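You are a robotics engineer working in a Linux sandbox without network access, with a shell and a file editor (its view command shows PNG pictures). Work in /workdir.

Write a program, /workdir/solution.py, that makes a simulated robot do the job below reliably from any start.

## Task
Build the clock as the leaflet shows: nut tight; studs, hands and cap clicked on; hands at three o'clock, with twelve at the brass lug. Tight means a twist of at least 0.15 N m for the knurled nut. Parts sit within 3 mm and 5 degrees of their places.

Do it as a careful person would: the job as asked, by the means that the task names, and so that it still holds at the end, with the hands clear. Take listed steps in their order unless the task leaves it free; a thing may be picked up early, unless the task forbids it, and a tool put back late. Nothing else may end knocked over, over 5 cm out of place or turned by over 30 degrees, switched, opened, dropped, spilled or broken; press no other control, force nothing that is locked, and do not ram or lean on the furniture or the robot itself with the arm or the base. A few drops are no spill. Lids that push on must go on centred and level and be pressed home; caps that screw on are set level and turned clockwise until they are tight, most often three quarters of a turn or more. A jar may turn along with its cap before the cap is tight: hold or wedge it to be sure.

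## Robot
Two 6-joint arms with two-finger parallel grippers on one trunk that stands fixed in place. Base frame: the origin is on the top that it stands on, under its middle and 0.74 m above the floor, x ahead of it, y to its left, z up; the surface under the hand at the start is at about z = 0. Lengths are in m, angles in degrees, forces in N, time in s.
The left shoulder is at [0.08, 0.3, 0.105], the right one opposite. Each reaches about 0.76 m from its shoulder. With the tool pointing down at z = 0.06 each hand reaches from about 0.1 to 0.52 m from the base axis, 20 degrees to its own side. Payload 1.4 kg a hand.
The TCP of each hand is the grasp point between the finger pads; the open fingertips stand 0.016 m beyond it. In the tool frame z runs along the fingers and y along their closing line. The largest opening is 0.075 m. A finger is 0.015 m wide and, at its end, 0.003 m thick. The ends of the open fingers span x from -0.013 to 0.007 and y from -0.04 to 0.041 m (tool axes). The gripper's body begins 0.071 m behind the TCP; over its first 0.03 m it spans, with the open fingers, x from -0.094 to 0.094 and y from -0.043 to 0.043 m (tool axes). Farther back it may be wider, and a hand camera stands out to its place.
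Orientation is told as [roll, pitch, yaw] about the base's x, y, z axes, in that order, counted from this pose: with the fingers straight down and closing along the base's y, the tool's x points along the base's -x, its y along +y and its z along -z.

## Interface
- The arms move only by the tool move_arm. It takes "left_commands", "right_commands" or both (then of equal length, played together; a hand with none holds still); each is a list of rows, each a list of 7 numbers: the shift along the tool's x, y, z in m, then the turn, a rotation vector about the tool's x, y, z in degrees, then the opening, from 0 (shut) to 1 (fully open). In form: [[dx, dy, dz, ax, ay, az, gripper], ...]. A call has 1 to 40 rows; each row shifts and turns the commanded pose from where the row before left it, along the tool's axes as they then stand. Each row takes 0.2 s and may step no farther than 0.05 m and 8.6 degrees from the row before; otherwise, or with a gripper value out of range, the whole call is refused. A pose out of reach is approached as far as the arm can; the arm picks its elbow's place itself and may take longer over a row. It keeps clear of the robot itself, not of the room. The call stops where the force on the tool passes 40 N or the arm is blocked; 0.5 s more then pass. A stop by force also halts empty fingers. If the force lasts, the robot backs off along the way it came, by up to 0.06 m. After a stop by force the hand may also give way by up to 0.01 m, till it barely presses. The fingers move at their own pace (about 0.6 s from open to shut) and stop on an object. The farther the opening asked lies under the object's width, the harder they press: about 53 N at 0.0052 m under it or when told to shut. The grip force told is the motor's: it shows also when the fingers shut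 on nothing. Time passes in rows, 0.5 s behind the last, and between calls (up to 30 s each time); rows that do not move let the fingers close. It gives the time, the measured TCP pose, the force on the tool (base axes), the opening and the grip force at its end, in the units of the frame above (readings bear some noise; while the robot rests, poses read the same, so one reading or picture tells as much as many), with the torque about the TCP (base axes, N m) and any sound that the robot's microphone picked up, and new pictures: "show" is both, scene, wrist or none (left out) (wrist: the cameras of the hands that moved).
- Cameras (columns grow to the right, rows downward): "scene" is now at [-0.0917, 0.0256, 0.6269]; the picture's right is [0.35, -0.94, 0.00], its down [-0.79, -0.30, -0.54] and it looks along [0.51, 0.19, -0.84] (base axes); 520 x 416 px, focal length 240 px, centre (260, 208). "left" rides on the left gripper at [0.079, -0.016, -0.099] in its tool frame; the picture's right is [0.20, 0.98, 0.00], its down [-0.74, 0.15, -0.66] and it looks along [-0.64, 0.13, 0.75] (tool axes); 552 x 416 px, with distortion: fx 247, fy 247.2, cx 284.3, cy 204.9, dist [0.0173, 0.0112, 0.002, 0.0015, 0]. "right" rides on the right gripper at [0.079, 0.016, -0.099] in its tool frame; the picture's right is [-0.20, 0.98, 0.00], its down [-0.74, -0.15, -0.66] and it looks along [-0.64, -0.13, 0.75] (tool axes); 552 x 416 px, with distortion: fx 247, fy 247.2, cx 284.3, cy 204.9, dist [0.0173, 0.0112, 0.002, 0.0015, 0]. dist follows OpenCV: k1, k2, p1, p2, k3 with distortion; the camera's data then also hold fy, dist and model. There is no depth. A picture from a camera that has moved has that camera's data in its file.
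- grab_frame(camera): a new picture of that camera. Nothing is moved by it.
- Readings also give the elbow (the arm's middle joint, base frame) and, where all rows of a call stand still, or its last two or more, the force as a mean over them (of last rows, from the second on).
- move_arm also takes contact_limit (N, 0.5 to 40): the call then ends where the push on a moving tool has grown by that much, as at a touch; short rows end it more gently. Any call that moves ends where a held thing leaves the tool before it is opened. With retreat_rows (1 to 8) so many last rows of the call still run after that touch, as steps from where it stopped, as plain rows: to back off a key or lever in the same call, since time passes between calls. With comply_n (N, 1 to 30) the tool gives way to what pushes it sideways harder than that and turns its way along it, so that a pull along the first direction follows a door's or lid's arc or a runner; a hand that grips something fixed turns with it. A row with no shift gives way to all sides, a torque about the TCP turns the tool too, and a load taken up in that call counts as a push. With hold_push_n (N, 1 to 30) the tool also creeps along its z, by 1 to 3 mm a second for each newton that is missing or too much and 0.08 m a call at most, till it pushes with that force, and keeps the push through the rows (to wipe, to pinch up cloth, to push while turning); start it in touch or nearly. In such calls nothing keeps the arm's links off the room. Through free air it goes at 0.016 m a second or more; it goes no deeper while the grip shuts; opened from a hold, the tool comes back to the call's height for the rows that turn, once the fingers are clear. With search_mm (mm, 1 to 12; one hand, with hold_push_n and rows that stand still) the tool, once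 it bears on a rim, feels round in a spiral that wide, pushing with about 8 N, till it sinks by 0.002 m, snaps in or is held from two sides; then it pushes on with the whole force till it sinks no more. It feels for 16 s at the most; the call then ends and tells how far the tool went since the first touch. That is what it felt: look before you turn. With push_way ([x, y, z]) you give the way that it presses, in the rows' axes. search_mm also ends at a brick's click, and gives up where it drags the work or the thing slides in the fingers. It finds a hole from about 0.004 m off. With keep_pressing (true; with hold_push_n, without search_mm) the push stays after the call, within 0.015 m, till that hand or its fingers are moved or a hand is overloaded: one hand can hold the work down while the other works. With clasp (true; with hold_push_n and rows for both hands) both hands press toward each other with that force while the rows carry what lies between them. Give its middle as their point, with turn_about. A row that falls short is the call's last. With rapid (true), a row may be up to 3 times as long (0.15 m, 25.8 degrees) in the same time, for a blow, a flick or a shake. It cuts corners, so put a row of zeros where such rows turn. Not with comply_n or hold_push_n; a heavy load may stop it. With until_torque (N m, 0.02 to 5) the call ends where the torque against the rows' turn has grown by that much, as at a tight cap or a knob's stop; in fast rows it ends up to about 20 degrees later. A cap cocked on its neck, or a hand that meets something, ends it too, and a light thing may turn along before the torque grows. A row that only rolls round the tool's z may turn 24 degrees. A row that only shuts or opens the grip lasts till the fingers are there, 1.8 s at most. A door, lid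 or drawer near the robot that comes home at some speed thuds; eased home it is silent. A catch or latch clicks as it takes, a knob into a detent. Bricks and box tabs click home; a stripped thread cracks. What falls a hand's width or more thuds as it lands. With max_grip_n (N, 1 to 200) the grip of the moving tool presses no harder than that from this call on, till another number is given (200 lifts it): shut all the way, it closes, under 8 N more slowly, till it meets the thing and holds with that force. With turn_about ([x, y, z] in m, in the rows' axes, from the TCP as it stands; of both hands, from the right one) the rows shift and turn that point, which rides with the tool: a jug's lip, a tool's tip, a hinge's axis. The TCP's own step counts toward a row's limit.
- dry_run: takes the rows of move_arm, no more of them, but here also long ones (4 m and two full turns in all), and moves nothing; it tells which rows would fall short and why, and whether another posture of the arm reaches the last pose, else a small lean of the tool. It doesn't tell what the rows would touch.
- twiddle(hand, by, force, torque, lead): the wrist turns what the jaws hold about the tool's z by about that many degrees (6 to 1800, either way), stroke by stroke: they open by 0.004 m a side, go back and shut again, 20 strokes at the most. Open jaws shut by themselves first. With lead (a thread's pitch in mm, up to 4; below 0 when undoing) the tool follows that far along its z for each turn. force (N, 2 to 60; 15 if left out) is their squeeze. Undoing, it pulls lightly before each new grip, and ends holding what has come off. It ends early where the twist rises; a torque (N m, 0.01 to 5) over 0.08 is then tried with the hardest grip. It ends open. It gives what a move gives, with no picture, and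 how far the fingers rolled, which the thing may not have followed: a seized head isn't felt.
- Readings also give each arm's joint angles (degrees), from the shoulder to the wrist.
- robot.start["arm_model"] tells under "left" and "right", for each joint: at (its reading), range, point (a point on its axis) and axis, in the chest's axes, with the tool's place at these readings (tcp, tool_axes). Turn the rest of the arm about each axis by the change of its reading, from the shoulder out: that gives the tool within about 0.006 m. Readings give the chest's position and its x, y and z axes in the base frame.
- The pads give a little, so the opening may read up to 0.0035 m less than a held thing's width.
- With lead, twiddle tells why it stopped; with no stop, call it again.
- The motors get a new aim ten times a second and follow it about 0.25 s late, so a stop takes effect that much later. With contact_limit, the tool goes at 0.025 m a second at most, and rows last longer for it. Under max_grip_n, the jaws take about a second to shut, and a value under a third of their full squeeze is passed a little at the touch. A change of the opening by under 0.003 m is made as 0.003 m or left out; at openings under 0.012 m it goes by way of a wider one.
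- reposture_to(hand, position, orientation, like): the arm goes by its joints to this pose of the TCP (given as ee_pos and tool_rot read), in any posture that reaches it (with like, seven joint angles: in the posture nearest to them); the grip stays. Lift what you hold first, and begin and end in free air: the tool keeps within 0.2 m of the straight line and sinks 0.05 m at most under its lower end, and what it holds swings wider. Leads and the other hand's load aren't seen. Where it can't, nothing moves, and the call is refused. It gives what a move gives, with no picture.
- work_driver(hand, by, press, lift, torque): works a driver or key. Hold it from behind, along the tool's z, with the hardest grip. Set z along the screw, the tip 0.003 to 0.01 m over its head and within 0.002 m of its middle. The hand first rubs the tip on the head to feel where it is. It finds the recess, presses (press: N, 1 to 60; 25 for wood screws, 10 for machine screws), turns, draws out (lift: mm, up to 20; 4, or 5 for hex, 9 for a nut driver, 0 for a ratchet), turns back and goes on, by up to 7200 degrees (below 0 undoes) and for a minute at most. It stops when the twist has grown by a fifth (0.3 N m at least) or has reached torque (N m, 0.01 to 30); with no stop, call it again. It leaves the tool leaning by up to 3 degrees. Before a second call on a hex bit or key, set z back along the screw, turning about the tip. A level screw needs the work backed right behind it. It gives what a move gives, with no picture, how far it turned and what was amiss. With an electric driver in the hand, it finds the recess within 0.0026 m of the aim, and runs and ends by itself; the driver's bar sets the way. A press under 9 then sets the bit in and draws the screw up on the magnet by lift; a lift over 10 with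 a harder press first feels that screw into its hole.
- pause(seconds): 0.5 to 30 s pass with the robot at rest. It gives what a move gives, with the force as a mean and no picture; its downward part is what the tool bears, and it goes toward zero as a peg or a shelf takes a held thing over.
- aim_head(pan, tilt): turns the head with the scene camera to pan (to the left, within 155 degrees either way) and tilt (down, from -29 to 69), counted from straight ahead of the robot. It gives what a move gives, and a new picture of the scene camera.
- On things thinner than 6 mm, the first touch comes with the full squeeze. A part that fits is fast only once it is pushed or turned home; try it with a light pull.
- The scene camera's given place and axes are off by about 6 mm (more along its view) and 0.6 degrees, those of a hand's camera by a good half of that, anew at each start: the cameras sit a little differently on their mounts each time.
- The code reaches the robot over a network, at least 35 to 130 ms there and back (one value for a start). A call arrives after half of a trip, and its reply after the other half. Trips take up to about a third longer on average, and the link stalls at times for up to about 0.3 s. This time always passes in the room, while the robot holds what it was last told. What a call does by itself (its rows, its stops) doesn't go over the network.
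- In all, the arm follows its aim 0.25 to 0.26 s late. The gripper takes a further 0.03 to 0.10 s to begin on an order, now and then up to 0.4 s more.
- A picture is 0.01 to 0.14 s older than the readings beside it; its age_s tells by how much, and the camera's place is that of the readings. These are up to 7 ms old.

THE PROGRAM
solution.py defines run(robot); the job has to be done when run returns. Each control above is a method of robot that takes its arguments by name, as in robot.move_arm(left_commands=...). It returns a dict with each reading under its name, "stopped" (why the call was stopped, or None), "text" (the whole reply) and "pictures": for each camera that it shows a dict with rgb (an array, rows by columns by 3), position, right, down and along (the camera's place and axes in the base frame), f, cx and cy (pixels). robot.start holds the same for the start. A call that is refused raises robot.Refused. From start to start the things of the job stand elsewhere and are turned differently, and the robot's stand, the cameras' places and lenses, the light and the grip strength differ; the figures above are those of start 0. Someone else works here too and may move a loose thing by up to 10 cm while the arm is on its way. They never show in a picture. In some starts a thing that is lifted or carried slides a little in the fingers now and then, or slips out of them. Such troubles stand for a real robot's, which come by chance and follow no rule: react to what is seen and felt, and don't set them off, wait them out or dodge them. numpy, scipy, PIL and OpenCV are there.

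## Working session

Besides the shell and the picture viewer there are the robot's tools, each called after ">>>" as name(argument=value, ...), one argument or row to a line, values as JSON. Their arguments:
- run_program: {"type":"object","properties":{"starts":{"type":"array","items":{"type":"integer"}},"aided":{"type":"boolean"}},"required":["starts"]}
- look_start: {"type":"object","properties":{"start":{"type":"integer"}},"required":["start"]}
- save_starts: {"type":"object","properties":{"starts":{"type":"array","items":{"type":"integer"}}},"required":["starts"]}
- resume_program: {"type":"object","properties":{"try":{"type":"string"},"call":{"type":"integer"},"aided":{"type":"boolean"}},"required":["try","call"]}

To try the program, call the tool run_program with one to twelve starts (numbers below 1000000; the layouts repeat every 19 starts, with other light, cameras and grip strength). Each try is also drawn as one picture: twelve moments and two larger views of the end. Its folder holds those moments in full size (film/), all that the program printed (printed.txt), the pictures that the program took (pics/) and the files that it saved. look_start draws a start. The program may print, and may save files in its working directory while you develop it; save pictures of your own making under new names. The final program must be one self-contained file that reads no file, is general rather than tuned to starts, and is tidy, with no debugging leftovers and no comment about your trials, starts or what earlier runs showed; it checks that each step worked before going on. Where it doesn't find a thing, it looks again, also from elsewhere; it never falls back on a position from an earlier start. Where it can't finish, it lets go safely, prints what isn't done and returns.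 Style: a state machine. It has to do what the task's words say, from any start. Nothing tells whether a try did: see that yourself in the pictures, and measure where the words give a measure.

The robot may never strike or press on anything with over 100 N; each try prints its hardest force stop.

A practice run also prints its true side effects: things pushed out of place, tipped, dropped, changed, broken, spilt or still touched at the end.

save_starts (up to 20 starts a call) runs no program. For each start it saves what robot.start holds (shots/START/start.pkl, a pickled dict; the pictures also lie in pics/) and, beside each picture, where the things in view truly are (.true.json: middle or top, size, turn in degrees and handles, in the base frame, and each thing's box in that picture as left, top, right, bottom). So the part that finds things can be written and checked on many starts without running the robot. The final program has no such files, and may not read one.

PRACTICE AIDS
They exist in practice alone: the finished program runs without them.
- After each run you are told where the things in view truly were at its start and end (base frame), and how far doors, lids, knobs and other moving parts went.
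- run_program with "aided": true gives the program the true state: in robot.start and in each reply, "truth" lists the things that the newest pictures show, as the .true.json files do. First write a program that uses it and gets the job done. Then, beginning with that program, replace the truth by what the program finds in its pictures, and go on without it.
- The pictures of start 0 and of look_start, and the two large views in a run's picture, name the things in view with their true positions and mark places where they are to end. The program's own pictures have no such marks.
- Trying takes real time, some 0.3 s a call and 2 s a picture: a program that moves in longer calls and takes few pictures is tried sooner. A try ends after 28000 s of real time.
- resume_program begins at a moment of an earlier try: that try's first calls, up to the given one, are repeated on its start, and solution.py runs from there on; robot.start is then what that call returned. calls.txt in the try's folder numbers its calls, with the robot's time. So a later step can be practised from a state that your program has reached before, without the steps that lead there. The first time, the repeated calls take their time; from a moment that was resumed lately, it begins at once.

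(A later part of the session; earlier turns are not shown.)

```bash
cd /workdir && cat src/c_models.py && cat dev/build.sh && cat /tmp/an.py
```

```text
# ---------------------------------------------------------------- what the things look like (sizes in mm)

PAINT = {name: np.array(rgb, float) for name, rgb in dict(
    table=(118, 135, 103), wood=(132, 109, 69), wall=(104, 93, 60), floor=(100, 80, 50), dark=(44, 33, 22),
    grey=(120, 122, 109), brass=(112, 85, 24), black=(42, 43, 38), blue=(28, 54, 76), hole=(30, 33, 27),
    board=(83, 65, 43), edge=(60, 56, 38), white=(155, 159, 142), steel=(85, 89, 78), red=(145, 43, 35),
    yellow=(165, 138, 40), orange=(134, 91, 46), mirror=(60, 62, 56)).items()}

FLOOR, GUIDE_TOP, RIM, FACE_TOP, PIN_TOP = 10, 19, 26, 34, 41
BOARD_TOP, STAND_TOP = 7, 30
COLLAR_TOP, SLEEVE_TOP, SHAFT_TOP = 45, 52, 63
PINS = [(64, 0), (0, -64), (-64, 0), (0, 64)]
FINGERTIP = 15


def sheet(outline, z):
    return np.c_[outline, np.full(len(outline), z)] * MM


def prism(outline, low, high):
    return np.vstack([sheet(outline, low), sheet(outline, high)])


def ring(radius, x=0.0, y=0.0):
    angles = np.linspace(0, 2 * np.pi, 96 if radius > 20 else 32, endpoint=False)
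    return np.c_[x + radius * np.cos(angles), y + radius * np.sin(angles)]


def oblong(x0, x1, y0, y1, pieces=1):
    corners = np.array([(x0, y0), (x1, y0), (x1, y1), (x0, y1)], float)
    return np.linspace(corners, np.roll(corners, -1, 0), pieces, endpoint=False, axis=1).reshape(-1, 2)


def cylinder(radius, low, high, x=0.0, y=0.0):
    return prism(ring(radius, x, y), low, high)


def domed(radius, low, shoulder, top_radius, top, x=0.0, y=0.0):
    return np.vstack([cylinder(radius, low, shoulder, x, y), sheet(ring(top_radius, x, y), top)])


def block(x0, x1, y0, y1, low, high):
    return prism(oblong(x0, x1, y0, y1), low, high)


def placed(solids, pose):
    return [solid._replace(corners=carry(pose, solid.corners)) for solid in solids]


def untraced(solids):
    return [solid._replace(traced=False) for solid in solids]


def clock_hand(paint, length, shoulder, half_width):
    outline = np.array([(0, -half_width), (shoulder, -half_width), (length, 0), (shoulder, half_width),
                        (0, half_width)])
    return [Solid(prism(outline, 2, 4.7), paint), Solid(cylinder(8, 0, 6), paint)]


CLAMPS = ([Solid(sheet(oblong(70, 112, -13, 13), 2.5), 'brass')]
          + [Solid(sheet(oblong(84, 116, 12.8 * side, 28.8 * side), 7.5), 'grey') for side in (-1, 1)]
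          + [Solid(carry(turn(z=angle * DEG), sheet(oblong(73, 89, -16, 16), 7.5)), 'grey')
             for angle in (60, 180, 300)])
TUB = [Solid(cylinder(72, 0, RIM), 'wall', False), Solid(sheet(ring(60), RIM), 'floor', False)]
GUIDES = [Solid(block(x0 * along - 4, 36.2 * along - 4, y0 * across, 32.2 * across, FLOOR + 0.6, GUIDE_TOP), 'dark')
          for along in (-1, 1) for across in (-1, 1) for x0, y0 in ((32.6, 15.2), (20.8, 28.6))]
RIM_BAND = [Solid(sheet(np.vstack([ring(72), [(72, 0), (56.7, 0)], ring(56.7)[::-1]]), RIM), 'wood', convex=False)]
CASE_PINS = [Solid(domed(2.8, RIM, PIN_TOP - 0.5, 1.8, PIN_TOP + 0.5, x, y), 'brass') for x, y in PINS]
CASE = CLAMPS + TUB + GUIDES + RIM_BAND + CASE_PINS
BOARD_OUTLINE = oblong(-90, 90, -81.5, 81.5, 6)
BOARD = [Solid(sheet(BOARD_OUTLINE, 0), 'edge', traced=False, convex=False),
         Solid(sheet(BOARD_OUTLINE, BOARD_TOP), 'board', convex=False)]
MOVEMENT_BOX = [Solid(block(-35.45, 27.4, -27.5, 27.5, 0.4, 16), 'black'),
                Solid(sheet(np.array([(25.7, 0), (15.2, 7.3), (15.2, -7.3)]), 16), 'white'),
                Solid(sheet(oblong(-33.6, -19.2, -12.3, 24.8), 16), 'grey'),
                Solid(sheet(oblong(-33.6, -19.2, -24.8, -12.3), 16), 'orange')]
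SPINDLE = [Solid(cylinder(4.75, 16, 34.8), 'brass'), Solid(cylinder(3.25, 34.8, 41.6), 'white'),
           Solid(cylinder(2, 41.6, 52.9), 'steel')]
MOVEMENT = MOVEMENT_BOX + SPINDLE
FACE = ([Solid(cylinder(85, 0, 8), 'blue')] + [Solid(sheet(ring(3.6, x, y), 8), 'hole') for x, y in PINS]
        + [Solid(sheet(ring(20), 8), 'white', False), Solid(sheet(ring(5.3), 8), 'hole')])
WASHER = [Solid(sheet(ring(13.8), 3), 'mirror')]
NUT = [Solid(cylinder(11.3, 0, 6), 'brass')]
STUD = [Solid(domed(6.8, 0, 8.8, 5.5, 10), 'brass')]
HOUR_HAND = clock_hand('yellow', 42, 30, 6)
MINUTE_HAND = clock_hand('red', 68, 55.5, 4.5)
CAP = [Solid(domed(6.2, 0, 6.7, 5.1, 8.3), 'white')]

Part = namedtuple('Part', 'model width hold stock seat ledges probe')
"""width: between the fingers; hold: of the fingertips above its bottom; stock: its place on the peg board;
seat: its place in the case; ledges: heights above the seat where it can catch on its way down;
probe: how far off the middle it is sure to rest on the first ledge."""
PARTS = {
    'movement': Part(MOVEMENT, 56, 3, None, at(0, 0, FLOOR), (9,), 0),
    'face': Part(FACE, 8, 2, None, at(0, 0, RIM), (), 0),
    'washer': Part(WASHER, 28, -3, at(-60, 58.8, 16), at(0, 0, FACE_TOP), (29, 18, 11), 8),
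    'nut': Part(NUT, 23, -1, at(0, 58.8, 16), at(0, 0, 37), (26, 15), 7),
    **{'stud at %d' % hour: Part(STUD, 14, 3, at(x, -61.4, 16), at(*pin, FACE_TOP), (7,), 4.5)
       for hour, x, pin in zip((12, 3, 6, 9), (-66, -22, 22, 66), PINS)},
    'hour hand': Part(HOUR_HAND, 16, 1.5, at(-70, 18.4, 16), at(0, 0, COLLAR_TOP, -90), (18, 7), 5),
    'minute hand': Part(MINUTE_HAND, 16, 1.5, at(60, -21.4, 16, 180), at(0, 0, SLEEVE_TOP), (11,), 4.5),
    'cap': Part(CAP, 12, 2.5, at(60, 58.8, 16), at(0, 0, 58), (5,), 3.5)}
HANDS = ('hour hand', 'minute hand')
BLADES = {'hour hand': (12, [22]), 'minute hand': (9, [24, 46])}
"""The width of a hand's blade, and how far from the hub the fingers can take it."""
POINTED = ('movement', *HANDS)
STUDS = tuple(name for name, part in PARTS.items() if part.model is STUD)
LIES = {'nut': (0, [88]), 'cap': (2.3, [88, 139, 180]), **dict.fromkeys(STUDS, (3.1, [88, 180]))}
"""The parts that can topple: the radius of the bore that marks their underside, and the tilts they can rest at."""


def middle_of(name):
    return UP * max(solid.corners[:, 2].max() for solid in PARTS[name].model) / 2


def toppled(name, point, yaw, tip):
    """The pose of a part with its middle above a point of a flat top, tipped by this angle toward yaw."""
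    pose = turn(z=yaw) @ turn(y=tip) @ frame(-middle_of(name))
    return frame(point - UP * carry(pose, PARTS[name].model[0].corners)[:, 2].min()) @ pose


def resting(name, place):
    """The pose of a part on a flat top: a hand tips over until its point touches."""
    droop = {'hour hand': 3.5 * DEG, 'minute hand': 2 * DEG}.get(name, 0.0)
    return levelled(place) @ shift(z=8 * MM * droop) @ turn(y=droop)


def clock(fitted):
    """The case with these parts on it."""
    def seated(name):
        return placed(PARTS[name].model, PARTS[name].seat) if name in fitted else []

    def spindle(index, low):
        piece = placed(SPINDLE, PARTS['movement'].seat)[index]
        return [piece._replace(corners=np.maximum(piece.corners, (-1, -1, low * MM)))]

    if 'face' not in fitted:
        return CLAMPS + TUB + GUIDES + RIM_BAND + seated('movement') + CASE_PINS
    solids = seated('face')
    for name, (x, y) in zip(STUDS, PINS):
        solids += seated(name) or [Solid(domed(2.8, FACE_TOP, PIN_TOP - 0.5, 1.8, PIN_TOP + 0.5, x, y), 'brass')]
    solids += seated('washer') + (seated('nut') or spindle(0, 37 if 'washer' in fitted else FACE_TOP))
    solids += seated('hour hand') or spindle(1, COLLAR_TOP)
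    return solids + seated('minute hand') + (seated('cap') or spindle(2, 58 if 'minute hand' in fitted else 0))


def fingertips(opening):
    """The ends of both fingers, in the tool frame."""
    corners = [(6.5, 0, 13.5), (5, 0, 15), (-5.4, 0, 15), (6.5, 2.4, 13.5), (5, 2.4, 15), (-5.4, 2.4, 15),
               (6.5, 0, -10), (-26.8, 0, -10), (5.9, 7, -10), (-26.8, 9, -10)]
    return [Solid(np.array([(x, side * (opening / 2 / MM + 0.2 + y), z) for x, y, z in corners]) * MM, 'black')
            for side in (-1, 1)]


def gripper_shape(opening, tips=True):
    """Convex pieces of the gripper, in the tool frame."""
    pieces = [block(-90, 20, -65, 65, -100, -58)]
    sections = [(-10, -28, 9), (-30, -46, 16), (-60, -60, 27)]
    for side in (-1, 1):
        for pair in zip(sections, sections[1:]):
            pieces.append(np.array([(x, side * (opening / 2 / MM + y), z) for z, far, thick in pair
                                    for x in (7, far) for y in (0, thick)]) * MM)
    return pieces + [solid.corners for solid in fingertips(opening) if tips]

#!/bin/bash
# usage: [RESUME=path] [STOP=expr] build.sh [extra.py...]
cd /workdir; (cat src/*.py; echo; echo "RESUME = '$RESUME'"; echo "STOP = lambda job, st: ${STOP:-False}"; cat "$@" /dev/null; cat dev/rec.py) > solution.py; python -c "import ast;ast.parse(open('/workdir/solution.py').read())"
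import pickle,re,numpy as np,glob
exec(''.join(open(f).read() for f in sorted(glob.glob('/workdir/src/*.py')))+"\nRESUME='';STOP=None\n"+open('/workdir/dev/rec.py').read())
class R: 
    Refused=Exception
ROBOT=R(); ROBOT.truth={}
def load(p): return _U(open(p,'rb')).load()[0]
```

```bash
cd /workdir && cat src/e_bench.py && cat dev/rec.py
```

```text
# ---------------------------------------------------------------- the work bench: keeping clear, and getting about

POSTS = {**{name: [(0, 0, part.width / 2, 11)] for name, part in PARTS.items()},
         'case': [(0, 0, 73, RIM + 1), (95, 0, 30, 9)] + [(x, y, 5, PIN_TOP + 1) for x, y in PINS],
         'board': [(0, 0, 88, 8)] + [(x, y, 30, 8) for x in (-66, 66) for y in (-58, 58)]
         + [(*part.stock[:2, 3] / MM, 5, 24) for part in PARTS.values() if part.stock is not None],
         'movement': [(-4, 0, 43, 17), (0, 0, 6, 54)], 'face': [(0, 0, 86, 9)], 'washer': [(0, 0, 14, 4)],
         'hour hand': [(x, 0, 8, 7) for x in range(0, 37, 12)], 'minute hand': [(x, 0, 8, 7) for x in range(0, 61, 12)],
         'stand': [(0, 0, 44, STAND_TOP + 1)], 'leaflet': []}
"""Upright cylinders (x, y, radius, top) round each thing."""
GRIP_ROOM = 16 * MM
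LAYING_DIP, LAYING_HEIGHT = 9 * DEG, 49 * MM


class Bench:
    """Both arms, and the places of the things on the table."""

    def __init__(self, robot):
        self.robot = robot
        self.left, self.right = Arm(robot, 'left'), Arm(robot, 'right')
        self.places = {}
        self.fitted = []

    @property
    def case(self):
        return self.places['case']

    def other(self, arm):
        return self.right if arm is self.left else self.left

    def things(self):
        return {**self.places, **{name: self.case @ PARTS[name].seat for name in self.fitted}}

    def posts(self, without=()):
        """Upright cylinders (x, y, radius, top) round the things on the table."""
        return np.array([(*carry(pose, (x * MM, y * MM, 0))[:2], radius * MM, pose[2, 3] + top * MM)
                         for name, pose in self.things().items() if name not in without
                         for x, y, radius, top in POSTS[name]]).reshape(-1, 4)

    def ground(self, point):
        """The height of the flat top under a point."""
        if 'face' in self.fitted and norm((point - self.case[:3, 3])[:2]) < 0.085:
            return FACE_TOP * MM
        x, y, _ = carry(inverse(self.places['board']), point)
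        return BOARD_TOP * MM if abs(x) < 0.09 and abs(y) < 0.0815 else 0.0

    def headroom(self, arm, joints):
        """How far the hand and forearm keep from what is tall: the leaflet, the wall and the robot itself."""
        hand, forearm, upper = arm.hull(joints)
        moving = np.vstack([hand, forearm[:4]])
        trunk = np.array([(0, 0, 0.05, 1), (*arm.pivots[0, :2], 0.065, 0.15),
                          (*self.other(arm).pivots[0, :2], 0.08, 0.2)])
        gaps = [post_gaps(moving, trunk), ball_gaps(hand, upper[1:]), (moving[:, 1] - moving[:, 3] + 0.43).min()]
        if 'leaflet' in self.places:
            x, y, z = carry(inverse(self.places['leaflet']), moving[:, :3]).T
            outside = np.maximum.reduce([0.34 * z - 0.94 * x, abs(y) - 0.21, z - 0.265])
            spare = np.array([12] * 4 + [40] * 2 + [12] * 2 + [40] * 5) * MM
            gaps.append((outside - moving[:, 3] - spare).min())
        return min(gaps)

    def clearance(self, arm, joints, without=()):
        """The same, with the table, the things on it, and the other kit that lies beyond the face's stand."""
        hand = arm.hull(joints).hand
        floor = np.clip(hand[:, 1] + hand[:, 3] - self.places['stand'][1, 3] - 0.095, 0, 0.032)
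        return min(self.headroom(arm, joints), post_gaps(hand, self.posts(without)),
                   (hand[:, 2] - hand[:, 3] - floor)[1:].min())

    def ease(self, arm, tools, without=()):
        """How much room the arm has at these poses, in mm from things or degrees from its joints' limits."""
        least = 15.0
        for tool in tools:
            joints = arm.posture(tool)
            if arm.leeway(joints) < 3 * DEG or arm.has_declined(tool):
                return -1.0
            least = min(least, 2 * (arm.leeway(joints) / DEG - 3), self.clearance(arm, joints, without) / MM - 2)
        return least

    def aloft(self, arm, tool, height=0.0):
        """A posture with the fingertips at least this high above their place in a pose, leaning out if it is far."""
        tip = tip_of(tool)
        for lean in np.arange(0, 51, 5) * DEG:
            joints = arm.posture(shift(z=max(0, height - tip[2])) @ leaning(tool, arm.bearing(tip), lean))
            if arm.leeway(joints) > 2.5 * DEG:
                return joints
        return None

    def travel(self, arm, tool, hang=0.0):
        """Go to a pose: high enough over what lies on the way, and drawing the arm in to pass what is tall."""
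        goal = self.aloft(arm, tool)
        if goal is None:
            raise Setback('the %s hand cannot reach the place' % arm.side)
        way = np.array([tip_of(arm.tool_at(joints)) for joints in np.linspace(arm.joints, goal, 14)])
        posts = self.posts()
        near = (np.linalg.norm(way[:, None, :2] - posts[:, :2], axis=2) < posts[:, 2] + 0.07).any(0)
        height = posts[near, 3].max(initial=0.03) + hang + 0.016
        first, last = (joints if raised is None else raised for joints, raised in
                       ((arm.joints, self.aloft(arm, arm.tool, height)), (goal, self.aloft(arm, tool, height))))

        def room(via):
            stops = [first, *via, last]
            return min(0, *(self.headroom(arm, joints)
                            for leg in zip(stops, stops[1:]) for joints in np.linspace(*leg, 12)))

        inward = [arm.drawn_in(first), arm.drawn_in(last)]
        via = max(([], inward[:1], inward[1:], inward), key=lambda via: round(room(via), 3))
        log('travel', arm.side, 'via', len(via), 'room', room(via) / MM, 'height', height / MM)
        stops = [first] * int(way[0, 2] < height - 0.004) + via + [last] * int(way[-1, 2] < height - 0.004)
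        arm.swing(*stops, goal)
        arm.way_out = [goal, last]

    def park(self, arm):
        yaw, reach = (70 * DEG, 0.25) if arm is self.left else (-5 * DEG, 0.22)
        goal = upright(arm.pivots[0] * [1, 1, 0] + reach * level(yaw) + 0.13 * UP, yaw)
        if norm(arm.tool[:3, 3] - goal[:3, 3]) > 0.03:
            self.travel(arm, goal)

    def viewpoint(self, arm, point, height, turned=0.0, back=0.0):
        """A pose to look at a point from, the camera turned about it from the arm's bearing; or None."""
        for extra, short in product(np.array([0, 30, -30, 60, -60, 90, -90, 120, -120]) * DEG, (0, 0.04)):
            yaw = arm.bearing(point) + turned + extra
            tool = upright((*(point[:2] - (back + short) * level(yaw)[:2]), height), yaw)
            joints = self.aloft(arm, tool)
            if joints is not None and self.clearance(arm, joints) > 0.004 and not arm.has_declined(tool):
                return tool
        return None

    def view(self, arm, point, height, turned, back):
        """A picture of a point from such a viewpoint, or None where the arm cannot get there."""
        tool = self.viewpoint(arm, point, height, turned, back)
        if tool is None:
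            return None
        self.park(self.other(arm))
        arm.set_grip(FULL_OPENING, wait=False)
        with suppress(OutOfReach):
            self.travel(arm, tool)
        return arm.look()

    # -- planning

    def grasps(self, arm, name, place, lean=0.0):
        """Tool poses in the frame of a part by which the arm can take it from this place; the movement's spindle."""
        hold, possible = (21, self.reaches) if name == 'movement' else (PARTS[name].hold, self.can_take)
        for yaw in (0, np.pi) if name in HANDS else arm.bearing(place[:3, 3]) + ROLLS - heading(place):
            grasp = upright((0, 0, hold * MM), yaw, lean)
            if possible(arm, name, place @ grasp):
                yield grasp

    def reaches(self, arm, name, tool):
        return self.ease(arm, [tool, shift(z=0.03) @ tool], [name]) > 1

    def can_take(self, arm, name, tool):
        """Whether the arm reaches a pose, with room for its open fingers right down to the ground."""
        fingers = [(finger.corners[:, None] + finger.corners).reshape(-1, 3) / 2
                   for finger in fingertips(PARTS[name].width * MM + GRIP_ROOM)]
        points = carry(tool, np.vstack(fingers))
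        points[:, 2] += self.ground(tip_of(tool)) + 5 * MM - points[:, 2].min()
        return (post_gaps(np.c_[points, np.zeros(len(points))], self.posts([name])) > 3 * MM
                and self.reaches(arm, name, tool))

    def fitting_grasp(self, name, place):
        """The grasp by which the left hand can take a part from this place to its seat, or None."""
        if name not in POINTED:
            return next(self.grasps(self.left, name, place), None)
        grasp = upright((-4 * MM * (name == 'movement'), 0, PARTS[name].hold * MM), 0)
        return grasp if self.can_take(self.left, name, place @ grasp) else None

    def free_spots(self, name):
        """Places on the table within reach of both hands, the freest first."""
        grid = np.array(list(product(np.arange(0.12, 0.45, 0.005), np.arange(-0.2, 0.2, 0.005), [0])))
        posts = self.posts([name])
        room = (np.linalg.norm(grid[:, None, :2] - posts[:, :2], axis=2) - posts[:, 2]).min(1)
        reach = np.maximum(*(np.linalg.norm((grid - arm.pivots[0])[:, :2], axis=1) - most
                             for arm, most in ((self.left, 0.41), (self.right, 0.44))))
        merit = np.minimum(room, 0.075) + 0.15 * np.minimum(np.linalg.norm(grid, axis=1), 0.25) - (reach > 0)
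        for _ in range(4):
            spot = grid[merit.argmax()]
            merit[np.linalg.norm(grid - spot, axis=1) < 0.025] = -1
            yield spot

    def handover_place(self, arm, name, grasp):
        """Where the arm can put a part down so that the left hand can take it on to its seat, or None."""
        posts = self.posts([name])
        outline = np.vstack([solid.corners for solid in PARTS[name].model])
        for spot in self.free_spots(name):
            for roll in ROLLS:
                place = frame(spot) @ turn(z=arm.bearing(spot) + roll - heading(grasp @ frame(axes=TOOL_DOWN)))
                if (post_gaps(np.c_[carry(place, outline), np.zeros(len(outline))], posts) > 0.012
                        and self.can_take(arm, name, place @ grasp) and self.fitting_grasp(name, place) is not None):
                    return place
        return None

    def plan_pick(self, name):
        """The arm and grasp to take a part with, and where to put it down if it cannot go straight to its seat."""
        place = self.places[name]
        if name in LIES and tilt(place) > 45 * DEG:
            return self.plan_righting(name)
        grasp = self.fitting_grasp(name, place)
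        if grasp is not None:
            return self.left, grasp, None
        for lean, arm in product(np.array([0, 10, -10, 20, -20, 28, 36, 45]) * DEG, (self.right, self.left)):
            for grasp in self.grasps(arm, name, place, lean):
                handover = self.handover_place(arm, name, grasp)
                if handover is not None:
                    return arm, grasp, handover
        if name in HANDS and place[2, 3] < self.ground(place[:3, 3]) + 5 * MM:
            return self.plan_by_blade(name)
        raise Setback('the %s lies out of reach' % name)

    def plan_by_blade(self, name):
        """The same for a hand whose hub is not to be got at."""
        for skew, lean, along, yaw, arm in product((0, 20, -20, 36, -36), (0, 12, -12, 24, 36), BLADES[name][1],
                                                   (0, 180), (self.left, self.right)):
            grasp = upright((along * MM, 0, 1.8 * MM), (yaw + skew) * DEG, lean * DEG)
            if self.can_take(arm, name, self.places[name] @ grasp):
                handover = self.handover_place(arm, name, squared(grasp))
                if handover is not None:
                    log('by blade', arm.side, skew, lean, along, yaw)
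                    return arm, grasp, handover
        raise Setback('the %s lies out of reach' % name)

    def plan_righting(self, name):
        """The same for a toppled part. Taken with the fingers leaning back from its top and put down with them
        leaning forward, it tips over toward upright. Where it lies badly for that, it is first moved as it lies."""
        def possible(arm, tool, lean):
            return self.can_take(arm, name, tool) and self.headroom(arm, arm.posture(tool)) > 0.07 * np.sin(abs(lean))

        place = self.places[name]
        middle, top = carry(place, middle_of(name)), np.arctan2(place[1, 2], place[0, 2])
        inverted = tilt(place) > 160 * DEG
        tipping = [(-32, 45, 0)] if inverted else [(-25, 35, 0), (-15, 40, 0)]
        moving = [(lean, lean, across) for lean in (0, 12, -12, 24) for across in (0, 90, -90, 180)]
        for (lean, final, across), arm in product(np.radians(tipping + moving), (self.left, self.right)):
            for yaw in arm.bearing(middle) + ROLLS if inverted else [top + across]:
                tool = upright(middle, yaw, lean) @ shift(z=3 * MM)
                for spot, roll in product(self.free_spots(name), ROLLS) if possible(arm, tool, lean) else ():
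                    put = upright(spot + 10 * MM * UP, arm.bearing(spot) + roll + across, final) @ shift(z=3 * MM)
                    if possible(arm, put, final):
                        log('righting', arm.side, lean / DEG, final / DEG, across / DEG, yaw / DEG, spot / MM, roll / DEG)
                        return arm, inverse(place) @ tool, put @ inverse(tool) @ place
        raise Setback('the %s has toppled where no hand gets at it' % name)

    def plan_face(self, attempt):
        """How to carry the face by its rim: the arm, its side, its yaw and dip there, and its yaw at the case.
        Every second attempt comes from another side, where there is one."""
        face, plans = self.places['face'], []
        turned = wrap(heading(self.case) - heading(face), np.pi / 2)
        for arm, side, yaw in product((self.right, self.left), (1, -1), np.arange(-120, 141, 3) * DEG):
            laying = rim_pinch(self.case @ shift(z=LAYING_HEIGHT + 0.012), yaw + turned, LAYING_DIP, side)
            room = self.ease(arm, [laying, laying @ shift(z=-0.03), shift(z=0.045) @ laying], ['case', 'face'])
            for dip in np.array([14, 19, 24, 28, 33, 38]) * DEG if room > 0 else ():
                pinch = rim_pinch(face, yaw, dip, side)
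                raised, before = rim_raised(face, yaw, dip, side), pinch @ shift(z=-0.035)
                tools = [pinch, before, raised, shift(z=0.07) @ before, shift(z=0.06) @ raised]
                ease = min(room, self.ease(arm, tools, ['face', 'stand']))
                if ease > 0:
                    plans.append((dip / DEG - ease, (arm, side, yaw, dip, yaw + turned)))
        log('face plans', [(round(c), p[0].side, p[1], *np.degrees(p[2:]).round().astype(int).tolist()) for c, p in sorted(plans, key=lambda plan: plan[0])[:4]])
        if not plans:
            raise Setback('no hand can carry the face to the case')
        distinct = []
        for _, plan in sorted(plans, key=lambda each: each[0]):
            if all(plan[:2] != other[:2] or abs(plan[2] - other[2]) > 14 * DEG for other in distinct):
                distinct.append(plan)
        return distinct[attempt // 2 % len(distinct)]

    def plan_push(self, tips, yaw):
        """An arm, and its poses with the back of a finger at these points, facing along yaw."""
        for lean, arm, side in product(np.arange(0, 41, 8) * DEG, (self.left, self.right), (1, -1)):
            tools = [leaning(upright(tip, yaw + side * np.pi / 2), arm.bearing(tip), lean) for tip in tips]
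            if self.ease(arm, tools, ['face', 'case']) > 0:
                return arm, tools
        raise Setback('no hand gets to the rim of the face')

    def watching(self, arm, point):
        """A pose from which the arm can watch the other one work at a point."""
        busy = np.vstack(self.other(arm).hull(self.other(arm).joints))
        for back, turned in product((0.04, 0.07, 0.1), ROLLS[:7]):
            yaw = arm.bearing(point) + turned
            tool = upright(point - back * level(yaw) + 0.145 * UP, yaw)
            joints = self.aloft(arm, tool)
            if (joints is not None and self.clearance(arm, joints) > 0.004
                    and ball_gaps(np.vstack(arm.hull(joints)), busy) > 0.025):
                return tool
        raise Setback('the %s hand has no room to watch' % arm.side)

# ---- development recorder
import pickle, traceback, os
np.set_printoptions(suppress=True, linewidth=200, precision=2)
_LOG, _CALLS, _FITS, _MOVES = [], [], [], []
_BASE = [0]
def ncall(): return _BASE[0] + len(_CALLS)
def log(*a):
    _LOG.append('[%d] ' % ncall() + ' '.join(('%.2f' % x) if isinstance(x, float) else str(x) for x in a))
def pp(pose):
    return '%s %s' % ((pose[:3, 3] / MM).round(1), Rotation.from_matrix(pose[:3, :3]).as_euler('xyz', degrees=True).round(1))
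def true_pose(name, i=0):
    t = ROBOT.truth[name][i]
    return frame(np.r_[t['centre'][:2], t['foot_top_z'][0]]) @ turn(z=t['yaw'] * DEG)
def truth(name):
    return [(t['centre'], t['yaw'], t['tilt'], t['foot_top_z']) for t in ROBOT.truth.get(name, [])]
def state(arm, tag=''):
    r = arm.reply; s = arm.side
    log(tag, s, 'tip', (tip_of(arm.tool) / MM).round(1), 'F', r[s + '_force'], 'T', r[s + '_ft_torque'], 'open %.1f' % (r[s + '_opening'] / MM), r[s + '_finger_force'])
class Recorder:
    def __init__(self, robot):
        self._r = robot; self.start = robot.start; self.Refused = robot.Refused; self.truth = {}; self._see(robot.start)
    def _see(self, reply):
        names = {}
        for t in reply.get('truth') or []: names.setdefault(t['name'], []).append(t)
        self.truth.update(names)
    def __getattr__(self, name):
        def call(**kw):
            reply = getattr(self._r, name)(**kw); self._see(reply)
            slim = {k: v for k, v in reply.items() if k != 'pictures'}
            slim['pictures'] = {c: {k: v for k, v in p.items() if k != 'rgb'} for c, p in (reply.get('pictures') or {}).items()}
            _CALLS.append((name, kw, slim))
            extra = [l for l in reply.get('text', '').split('\n') if l and not l.startswith(('heard: none', 'time_s', 'left_', 'right_', 'chest', 'head pan', 'stopped: None', 'stops so far', 'left joints allow', 'right joints allow'))]
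            if extra and name not in ('grab_frame', 'aim_head'): log('  ~', name, ' | '.join(extra)[:330])
            return reply
        return call
_fit_model = fit_model
def fit_model(picture, solids, guess, spread, *a, **k):
    fit = _fit_model(picture, solids, guess, spread, *a, **k)
    _FITS.append(dict(call=picture.call, pose=picture.pose, cover=[c.astype(np.float32) for c in picture.cover] , solids=solids, guess=guess, spread=spread, a=a, k=k, fit=fit))
    return fit
_init = Picture.__init__
def _new_init(self, data):
    _init(self, data); self.call = ncall()
Picture.__init__ = _new_init
_LOOKS = {}
_arm_look = Arm.look
def _new_look(self):
    p = _arm_look(self); _LOOKS[ncall()] = dict(pose=p.pose, cover=[c.astype(np.float32) for c in p.cover], tool=self.tool, opening=self.opening); return p
Arm.look = _new_look
_NAMES = {'washer': 'washer', 'nut': 'knurled nut', 'hour hand': 'hour hand', 'minute hand': 'minute hand', 'cap': 'centre cap', 'movement': 'clock movement', 'face': 'poured clock face', 'case': 'clock case', 'board': 'peg board'}
def near(name, pose):
    ts = ROBOT.truth.get(_NAMES.get(name, 'hour stud'), [])
    if not ts: return ''
    t = min(ts, key=lambda t: norm(np.array(t['centre'][:2]) - pose[:2, 3])); return 'T<%s %s %s %s>' % ((np.array(t['centre']) * 1000).round(), t['yaw'], t['tilt'], (np.array(t['foot_top_z']) * 1000).round())
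log_arm = state
class _P(pickle.Pickler):
    def persistent_id(self, o):
        if o is ROBOT: return 'robot'
        if isinstance(o, type) and o.__name__ in ('Job', 'Rig', 'Arm', 'Calibration'): return o.__name__
        if isinstance(o, dict) and 'pictures' in o and 'time_s' in o: return ('reply', {k: v for k, v in o.items() if k != 'pictures'})
    def reducer_override(self, o):
        if type(o).__name__ in ('Job', 'Rig', 'Arm', 'Calibration'): return object.__new__, (type(o),), o.__dict__
        return NotImplemented
class _U(pickle.Unpickler):
    def persistent_load(self, i): return ROBOT if i == 'robot' else i[1] if isinstance(i, tuple) else globals()[i]
def log_state(job, st):
    log('=====', st.name, job.name, 't=%.0f' % max(a.reply['time_s'] for a in (job.rig.left, job.rig.right)))
    with open('ck_%d_%s.pkl' % (ncall(), st.name), 'wb') as f: _P(f).dump((job, st.name, ncall(), ROBOT.truth))
    open('log.txt', 'w').write('\n'.join(_LOG) + '\n')
    if STOP and STOP(job, st): raise KeyboardInterrupt
_run = run
def run(robot):
    global ROBOT
    ROBOT = Recorder(robot)
    try:
        if RESUME:
            job, st, _BASE[0], known = _U(open(RESUME, 'rb')).load(); ROBOT.truth = {**known, **ROBOT.truth}; job.run(State[{'TURN_FACE': 'CHECK_FACE'}.get(st, st)])
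        else: _run(ROBOT)
    except KeyboardInterrupt: pass
    except Exception: log(traceback.format_exc()); print(traceback.format_exc()[-600:])
    open('log.txt', 'w').write('\n'.join(_LOG) + '\n')
    seen = {}
    for f in _FITS: f['fit'] = tuple(f['fit']); f['solids'] = seen.setdefault(id(f['solids']), (f['solids'], [tuple(s) for s in f['solids']]))[1]
    pickle.dump(dict(base=_BASE[0], calls=_CALLS, fits=_FITS, looks=_LOOKS, start={k: v for k, v in robot.start.items() if k != 'pictures'}), open('rec.pkl', 'wb'))
def log_loss(job):
    rig, arm = job.rig, job.arm
    try:
        arm.look()
        log('TRUTH', job.name, truth(_NAMES.get(job.name, 'hour stud')))
    except Setback as e: log('again', e)
```

```bash
cd /workdir && sed -n 330,640p src/g_job.py
```

```text
            miss = (self.arm.tool @ self.held - self.target)[:2, 3] - spot
            picture, case, slid = self.sight()
            if slid and self.part.probe:
                self.pin_down(picture, ledges[0])
            seen = case.pose @ seat
            caught = (self.arm.tool @ self.held - seen)[:2, 3]
            log('  caught', caught / MM, 'spot', spot / MM, 'miss', miss / MM, 'aim', aim / MM)
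            for place, share in ((caught, 0.75), (spot, 0.2)):
                odds *= 1 - share * np.exp(-0.5 * (np.linalg.norm(spots - place, axis=1) / (0.45 * MM)) ** 2)
            seen[2, 3] = self.target[2, 3]
            self.aim_at(seen, 0.5)
            aim, gain = np.clip(aim - gain * miss, -9 * MM, 9 * MM), 0.45
        raise Setback('the %s does not go on' % self.name)

    def passes(self, ledge, offset):
        """Come down gently on a ledge from above; tells whether the part has gone past it."""
        self.arm.glide(self.above_seat(ledge + 7, offset), pace=0.01, rest=0)
        for depth in (5, 8, 11):
            self.arm.glide(self.above_seat(ledge - depth, offset), pace=0.003, rest=0)
            log('  peck', ledge, 'h', self.height() - ledge, 'at', (self.arm.tool @ self.held - self.target)[:2, 3] / MM, self.arm.reply['left_force'])
            if self.height() < ledge - min(3.0, 0.4 * ledge):
                return True
            if self.height() > ledge - 0.8 and self.arm.borne > 2:
                break
        return False

    # -- making parts fast

    def let_go(self):
        self.arm.glide(self.above_seat(-3 - min(0, self.part.hold)), pace=0.003)
        log('  seated', self.height())
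        self.release((self.part.width + 12) * MM)
        return State.INSPECT

    def tighten(self):
        """Run the nut down stroke by stroke, with the fingertips just clear of the washer, and twist it tight."""
        arm, axis = self.arm, self.target[:3, 3] + 3 * MM * UP

        def tool(angle):
            return upright(axis, arm.bearing(axis) + angle * DEG)

        def roll():
            return wrap(heading(arm.tool @ frame(axes=TOOL_DOWN)) - arm.bearing(axis)) / DEG

        def wind_back():
            arm.glide(arm.tool, rest=0)
            arm.set_grip(0.036)
            arm.glide(*map(tool, np.linspace(roll(), 100, 14)[1:]), rest=0)
            arm.settle(tool(100), MM)

        if self.held is None:
            arm.set_grip(0.036)
            self.rig.travel(arm, shift(z=0.035) @ tool(0))
            arm.lower(tool(0), within=MM)
        else:
            arm.glide(self.above_seat(3), pace=0.003)
            log('  nut at', self.height())
        self.held = None
        wind_back()
        if not arm.touch(shift(z=-0.002) @ tool(100), 0.016):
            raise Setback('the fingers do not feel the face beside the nut')
        axis[2] = tip_of(arm.tool)[2] + 5 * MM
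        log('  axis', axis / MM)
        arm.glide(shift(z=0.002) @ tool(100), pace=0.005, rest=0)
        arm.settle(tool(100), MM)
        friction = [0.0]
        for _ in range(20):
            arm.set_grip(0, squeeze=GENTLE_SQUEEZE)
            log_arm(arm, 'nut grip')
            if not arm.holds(self.width):
                axis[2] += MM * np.sign(arm.opening - self.width)
            elif arm.glide(*map(tool, np.linspace(100, -95, 26)[1:]), push=2.5, until_torque=0.2,
                           max_grip_n=FULL_SQUEEZE):
                friction.append(arm.twist)
                log_arm(arm, 'stroke')
            else:
                for angle in np.arange(roll() - 2, max(roll() - 45, -112), -3):
                    arm.glide(tool(angle))
                    log_arm(arm, 'twist')
                    if arm.twist - np.median(friction) > 0.27:
                        self.release(0.04)
                        return State.INSPECT
            wind_back()
        raise Setback('the nut does not get tight')

    def push_home(self, tool, forces):
        """Press harder and harder until a click is heard."""
        for force in forces:
            self.arm.glide(tool, push=force, pace=0.005)
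            log('  push', force, (tip_of(self.arm.tool) - tip_of(tool)) / MM, self.arm.reply['left_force'], self.arm.clicked)
            if self.arm.clicked:
                return True
        return False

    def point_hand(self):
        """Turn a hand that sits loose on its spindle until it points right: once it has clicked on, it is fast."""
        arm = self.arm
        for _ in range(6):
            self.aim_at(self.sight()[1].pose @ self.part.seat)
            off = difference(self.target, arm.tool @ self.held)
            log('  pointing', off / POSE_UNITS)
            if abs(off[5]) < 1.2 * DEG:
                return State.SNAP
            tool = self.above_seat(self.height(), (arm.tool @ self.held - self.target)[:2, 3])
            arm.correct(tool)
            arm.glide(tool, pace=0.003)
        raise Setback('the %s does not point where it should' % self.name)

    def snap(self):
        offset = (self.arm.tool @ self.held - self.target)[:2, 3]
        tool, self.held = self.above_seat(0, offset), None
        clicked = self.push_home(tool, (8, 13, 18, 22))
        self.release((self.part.width + 14) * MM, 0.02)
        return State.INSPECT if clicked else State.PRESS

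    def press(self):
        arm = self.arm
        top = self.target[:3, 3] + 2 * middle_of(self.name)
        tool = upright(top + MM * UP, heading(arm.tool @ frame(axes=TOOL_DOWN)))
        arm.set_grip(0.0095 if self.name in HANDS else 0)
        arm.lower(shift(z=0.005) @ tool, (6,))
        clicked = self.push_home(tool, (10, 20, 26, 31, 35))
        arm.glide(shift(z=0.015) @ tool)
        if not clicked:
            raise Setback('the %s does not click on' % self.name)
        return State.INSPECT

    # -- the face

    def lift_face(self):
        rig = self.rig
        arm, side, yaw, dip, laid = rig.plan_face(len(self.setbacks))
        self.arm, self.width, face = arm, 8 * MM, rig.places['face']
        rig.park(rig.other(arm))
        arm.set_grip(0.032, wait=False)
        rig.travel(arm, shift(z=0.07) @ rim_pinch(face, yaw, dip, side) @ shift(z=-0.035), 0.03)
        offsets = np.array(list(product(range(-16, 17, 8), range(-16, 17, 8), (-6, 0, 6)))) * MM
        fit = recognise(arm.look(), FACE, [frame(offset) @ face for offset in offsets], UNSURE, 6)
        log('face by holder', fit.quality, fit.count, difference(face, fit.pose) / POSE_UNITS)
        if fit.quality < 0.42:
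            raise Setback('the face is not where it lay')
        pinch = rim_pinch(fit.pose, yaw, dip, side)
        arm.glide(pinch @ shift(z=-0.035), rest=0)
        arm.correct(pinch @ shift(z=-0.035))
        arm.glide(pinch, pace=0.008)
        log('at rim', difference(pinch, arm.tool) / POSE_UNITS)
        if norm(difference(pinch, arm.tool)[:3]) > 0.008:
            arm.glide(pinch @ shift(z=-0.035), pace=0.008)
            raise Setback('the fingers do not get to the rim of the face')
        raised = rim_raised(fit.pose, yaw, dip, side)
        arm.glide(shift(z=0.008) @ pinch, rest=0)
        arm.set_grip(0.018, wait=False)
        arm.glide(raised, pace=0.004)
        arm.set_grip(0)
        arm.glide(shift(z=0.06) @ raised, pace=0.008)
        log_arm(arm, 'lifted')
        if not arm.holds(self.width):
            raise Setback('the fingers did not close on the face')
        self.held = inverse(sideways((0, 0, 0), yaw, 0, side)) @ frame(0.069 * level(yaw) - 0.004 * UP, face[:3, :3])
        self.target = laid
        arm.load = (1.4, self.held[:3, 3])
        del rig.places['face']
        return State.LAY_FACE

    def lay_face(self):
        rig, arm, laid = self.rig, self.arm, self.target
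        watcher, middle = rig.other(arm), rig.case[:3, 3]
        side = np.sign(arm.tool[2, 1])
        square = heading(sideways((0, 0, 0), laid, 0, side) @ self.held)

        def tool(height):
            return (frame(middle + height * UP) @ turn(*(LAYING_DIP * level(laid + np.pi / 2))) @ turn(z=square)
                    @ inverse(self.held))

        rig.travel(arm, tool(0.09), 0.04)
        watcher.set_grip(FULL_OPENING, wait=False)
        rig.travel(watcher, rig.watching(watcher, middle), 0.075)
        spread, reach = UNSURE, 30
        for height in (0.072, 0.066, 0.06, 0.056, LAYING_HEIGHT):
            fit = fit_face(watcher.look(), arm.tool @ self.held, spread, reach)
            log('face held', difference(arm.tool @ self.held, fit.pose) / POSE_UNITS, pp(inverse(rig.case) @ fit.pose))
            if fit.quality < 0.5:
                raise Setback('the face is not to be seen in the fingers')
            self.held, spread, reach = inverse(arm.tool) @ fit.pose, [2, 2, 1, 1, 1, 2] * POSE_UNITS, 6
            twist = wrap(heading(rig.case) - heading(fit.pose), np.pi / 2)
            square = heading(fit.pose) + twist * (abs(twist) < 7 * DEG)
            if height > LAYING_HEIGHT:
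                arm.lower(tool(height), (10, 4) if height > 0.07 else (0,))
        arm.glide(tool(LAYING_HEIGHT), pace=0.003)
        log('laid', pp(inverse(rig.case) @ arm.tool @ self.held))
        self.release_face()
        rig.park(arm)
        return State.CHECK_FACE

    def release_face(self):
        arm = self.arm
        arm.load, self.held = (0.0, np.zeros(3)), None
        arm.set_grip(0.03)
        arm.glide(arm.tool @ shift(z=-0.035), pace=0.005)
        arm.rise(0.06)

    def check_face(self):
        rig = self.rig
        rig.places.pop('face', None)
        for picture in rig.views(rig.case[:3, 3], 0.1, (0, 60)):
            fit = max((fit_face(picture, rig.case @ at(0, 0, height), UNSURE, 20, 45) for height in (RIM, PIN_TOP)),
                      key=lambda each: each.quality)
            log('face lies', pp(inverse(rig.case) @ fit.pose))
            if fit.quality > 0.5:
                rig.places['face'] = fit.pose
                if fit.pose[2, 3] < (RIM + 4) * MM:
                    del rig.places['face']
                    rig.fitted.append('face')
                    return State.CHOOSE
        raise Setback('the face has not gone down over the pins')

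    def nudge_face(self):
        """Push a face that hangs on the spindle or the pins by its rim, to the middle and round, so that it drops."""
        rig, face = self.rig, self.rig.places['face']
        yaw = np.arctan2(*(face - rig.case)[1::-1, 3])
        turned = wrap(heading(rig.case) - heading(face), np.pi / 2)
        middle = np.r_[rig.case[:2, 3], carry(face, 0.085 * level(yaw - heading(face)))[2] + 2 * MM]
        outside = middle + 0.1 * level(yaw)
        way = [outside + 0.03 * UP, outside, middle + 0.088 * level(yaw), middle + 0.085 * level(yaw + 1.5 * turned)]
        self.arm, (above, beside, *pushes) = rig.plan_push(way, yaw)
        log('nudge', self.arm.side, yaw / DEG, turned / DEG, (face - rig.case)[:2, 3] / MM)
        rig.park(rig.other(self.arm))
        self.arm.set_grip(0, wait=False)
        rig.travel(self.arm, above)
        self.arm.lower(beside, within=MM)
        self.arm.glide(*pushes, pace=0.002)
        log_arm(self.arm, 'pushed')
        self.arm.glide(beside, above, pace=0.008)
        return State.CHECK_FACE

    # -- checking

    def inspect(self):
        rig, arm = self.rig, self.arm
        arm.set_grip(0.05, wait=False)
        arm.rise(0.09 - tip_of(arm.tool)[2])
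        for picture in chain([arm.look()], rig.views(self.target[:3, 3], 0.1, (60, -60))):
            off = rig.see_seated(picture, self.name)
            if off is not None and norm(off[:2]) < 2.5 * MM and abs(off[5]) * (self.name in POINTED) < 4 * DEG:
                rig.places.pop(self.name, None)
                rig.fitted.append(self.name)
                return State.CHOOSE
        raise Setback('the %s does not sit at its place' % self.name)

    # -- when things go wrong

    def back_off(self):
        """Open the fingers and take them out of the way."""
        if tilt(self.arm.tool) < 130 * DEG:
            self.release_face()
        else:
            self.release(max(self.arm.opening, self.width) + 0.012, 0.045)

    def recover(self):
        rig, arm, name = self.rig, self.arm, self.name
        log_arm(arm, 'recover')
        if len(self.setbacks) > 11:
            return State.GIVE_UP
        if name is None:
            return State.SURVEY
        if self.held is not None and arm.holds(self.width):
            rig.places.pop(name, None)
            arm.rise(0.045)
            if name == 'face':
                return State.LAY_FACE
            if not self.righting:
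                self.target = rig.handover_place(arm, name, inverse(self.held))
            return State.SET_ON if self.target is None else State.HAND_OVER
        if self.held is not None:
            self.whereabouts = tip_of(arm.tool)
        log_loss(self)
        self.back_off()
        if self.part.stock is not None:
            return State.SEARCH
        if name == 'face' and name in rig.places and norm((rig.places[name] - rig.case)[:2, 3]) < 0.01:
            return State.NUDGE_FACE
        self.likely = rig.scan(PANS[(len(self.setbacks) - 1) % len(PANS)])
        return State.FIND

    def give_up(self):
        """Put down what is held, and leave the clock as it is."""
        rig, arm = self.rig, self.arm
        if self.held is None or not arm.holds(self.width):
            self.back_off()
        elif self.name == 'face':
            tool = frame(rig.places['stand'][:3, 3] + STAND_TOP * MM * UP - (arm.tool @ self.held)[:3, 3]) @ arm.tool
            rig.travel(arm, shift(z=0.03) @ tool, 0.04)
            arm.touch(shift(z=0.02) @ tool, 0.03)
            self.release_face()
        else:
            arm.rise(0.045)
            self.put_down(frame(next(rig.free_spots(self.name)), (arm.tool @ self.held)[:3, :3]))
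        return State.FINISH

    def finish(self):
        for arm in (self.rig.left, self.rig.right):
            self.rig.park(arm)
        return State.END


def run(robot):
    Job(robot).run()
```

```bash
cd /workdir && STOP="st.name=='RECOVER' and len(job.setbacks)>=4" dev/build.sh && tail -5 solution.py | cut -c1-150
```

```text
    rig, arm = job.rig, job.arm
    try:
        arm.look()
        log('TRUTH', job.name, truth(_NAMES.get(job.name, 'hour stud')))
    except Setback as e: log('again', e)
```

>>> run_program(
  starts=[148],
)

```text
start 148: the program ran to its end; ended at 937 s after 637 calls; force stops 0; side effects: none; picture: runs/061_start148/film.png
truly, at the start (base frame, m): clock movement middle [0.163, -0.226, 0.027], turned 16.0 degrees; poured clock face middle [0.283, 0.364, 0.034], turned -103.0 degrees; washer middle [0.329, -0.009, 0.018], turned -102.0 degrees; knurled nut middle [0.317, -0.068, 0.019], turned -102.0 degrees; hour hand middle [0.289, -0.008, 0.019], turned -102.0 degrees; minute hand middle [0.233, -0.081, 0.019], turned -12.0 degrees; clock case middle [0.307, 0.15, 0.021], turned -90.0 degrees; long frame rail middle [0.282, 0.505, 0.011], turned 0.0 degrees; clock leaflet middle [0.563, 0.092, 0.133], turned -81.0 degrees; short frame rail middle [0.282, 0.554, 0.011], turned 0.0 degrees; peg board middle [0.26, -0.056, 0.01], turned -102.0 degrees; long frame rail middle [0.282, 0.603, 0.011], turned 0.0 degrees; short frame rail middle [0.282, 0.652, 0.011], turned 0.0 degrees
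truly, at the end (base frame, m): poured clock face middle [0.288, 0.151, 0.03], turned -90.0 degrees; washer middle [0.288, 0.151, 0.035], turned -85.0 degrees; knurled nut middle [0.289, 0.151, 0.04], turned -45.0 degrees; hour stud middle [0.353, 0.15, 0.04], turned -67.0 degrees; hour stud middle [0.288, 0.086, 0.04], turned -78.0 degrees; hour stud middle [0.225, 0.151, 0.04], turned -73.0 degrees; hour stud middle [0.289, 0.214, 0.04], turned -48.0 degrees; hour hand middle [0.288, 0.134, 0.048], turned -91.0 degrees; minute hand middle [0.319, 0.151, 0.054], turned -90.0 degrees; centre cap middle [0.289, 0.151, 0.063], turned -34.0 degrees; long frame rail middle [0.282, 0.505, 0.011], turned 0.0 degrees; short frame rail middle [0.282, 0.554, 0.011], turned 0.0 degrees; long frame rail middle [0.282, 0.603, 0.011], turned 0.0 degrees; short frame rail middle [0.282, 0.652, 0.011], turned 0.0 degrees; drying puck middle [0.283, 0.36, 0.015], turned -123.0 degrees; peg board middle [0.259, -0.056, 0.01], turned -102.0 degrees
Setback: the movement is not to be found.
The clock is built.
```

```bash
cd /workdir && cp dev/final_060.py solution.py && grep -n "=====\|find\|scan\|SETBACK\|~" runs/061_start148/log.txt | head -40 | cut -c1-260; ls runs/061_start148/ck_* | sort -t_ -k3 -n | head -12
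```

```text
1:[0] ===== SURVEY None t=0
4:[3] scan {'case': [(0.77, 294.0, 150.0), (0.42, 246.0, -21.0)], 'board': [(0.91, 264.0, -57.0), (0.64, 312.0, 150.0)], 'face': [(0.49, 294.0, 363.0), (0.21, 258.0, 429.0)], 'movement': [(0.61, 165.0, -222.0), (0.42, 246.0, 303.0)], 'leaflet': [(0.55, 480.0, 
5:[3] ===== CALIBRATE None t=6
50:[25] ===== CHOOSE None t=73
51:[25] ===== FIND movement t=73
55:[28] find movement 0.22 [ 184.5 -252.5    0. ] [  0.    0.  104.3] 
59:[31] find movement 0.35 [250.5 334.   14.8] [   8.2   -4.2 -138.2] 
62:[33] find movement 0.28 [245.1 338.4   0. ] [   0.     0.  -176.2] 
63:[33] SETBACK movement the movement is not to be found
64:[33] ===== RECOVER movement t=95
68:[39] scan {'case': [(0.77, 294.0, 150.0), (0.42, 246.0, -21.0)], 'board': [(0.91, 264.0, -57.0), (0.64, 303.0, 156.0)], 'face': [(0.47, 294.0, 363.0), (0.17, 261.0, 429.0)], 'movement': [(0.57, 192.0, -273.0), (0.41, 243.0, 300.0)], 'leaflet': [(0.54, 480.0
69:[39] ===== FIND movement t=103
72:[41] find movement 0.89 [ 191.7 -282.3    0.1] [  0.    0.  104.8] 
73:[41] ===== PICK movement t=107
84:[52] ===== HAND_OVER movement t=124
90:[59] ===== EXAMINE movement t=136
91:[59] ===== PICK movement t=136
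108:[76] ===== SET_ON movement t=165
119:[83] ===== LET_GO movement t=180
121:[87] ===== INSPECT movement t=184
124:[89] ===== CHOOSE movement t=185
125:[89] ===== FIND face t=185
128:[91] find face 0.98 [281.8 371.9  29.1] [  0.    0.5 -14.1] 
129:[91] ===== LIFT_FACE face t=188
136:[100] ===== LAY_FACE face t=215
160:[126] ===== CHECK_FACE face t=251
165:[128] ===== CHOOSE face t=253
166:[128] ===== PICK washer t=253
189:[149] ===== SET_ON washer t=274
207:[163] ===== LET_GO washer t=289
209:[167] ===== INSPECT washer t=294
212:[169] ===== CHOOSE washer t=294
213:[169] ===== PICK nut t=294
237:[191] ===== SET_ON nut t=317
254:[203] ===== TIGHTEN nut t=331
297:[282]   ~ move_arm stopped in row 7 (left hand): the torque grew by the amount asked; the commanded pose is now the measured one
302:[289] ===== INSPECT nut t=538
305:[291] ===== CHOOSE nut t=539
306:[291] ===== PICK stud at 12 t=539
325:[308] ===== SET_ON stud at 12 t=558
runs/061_start148/ck_0_SURVEY.pkl
runs/061_start148/ck_3_CALIBRATE.pkl
runs/061_start148/ck_25_CHOOSE.pkl
runs/061_start148/ck_25_FIND.pkl
runs/061_start148/ck_33_RECOVER.pkl
runs/061_start148/ck_39_FIND.pkl
runs/061_start148/ck_41_PICK.pkl
runs/061_start148/ck_52_HAND_OVER.pkl
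runs/061_start148/ck_59_EXAMINE.pkl
runs/061_start148/ck_59_PICK.pkl
runs/061_start148/ck_76_SET_ON.pkl
runs/061_start148/ck_83_LET_GO.pkl
```

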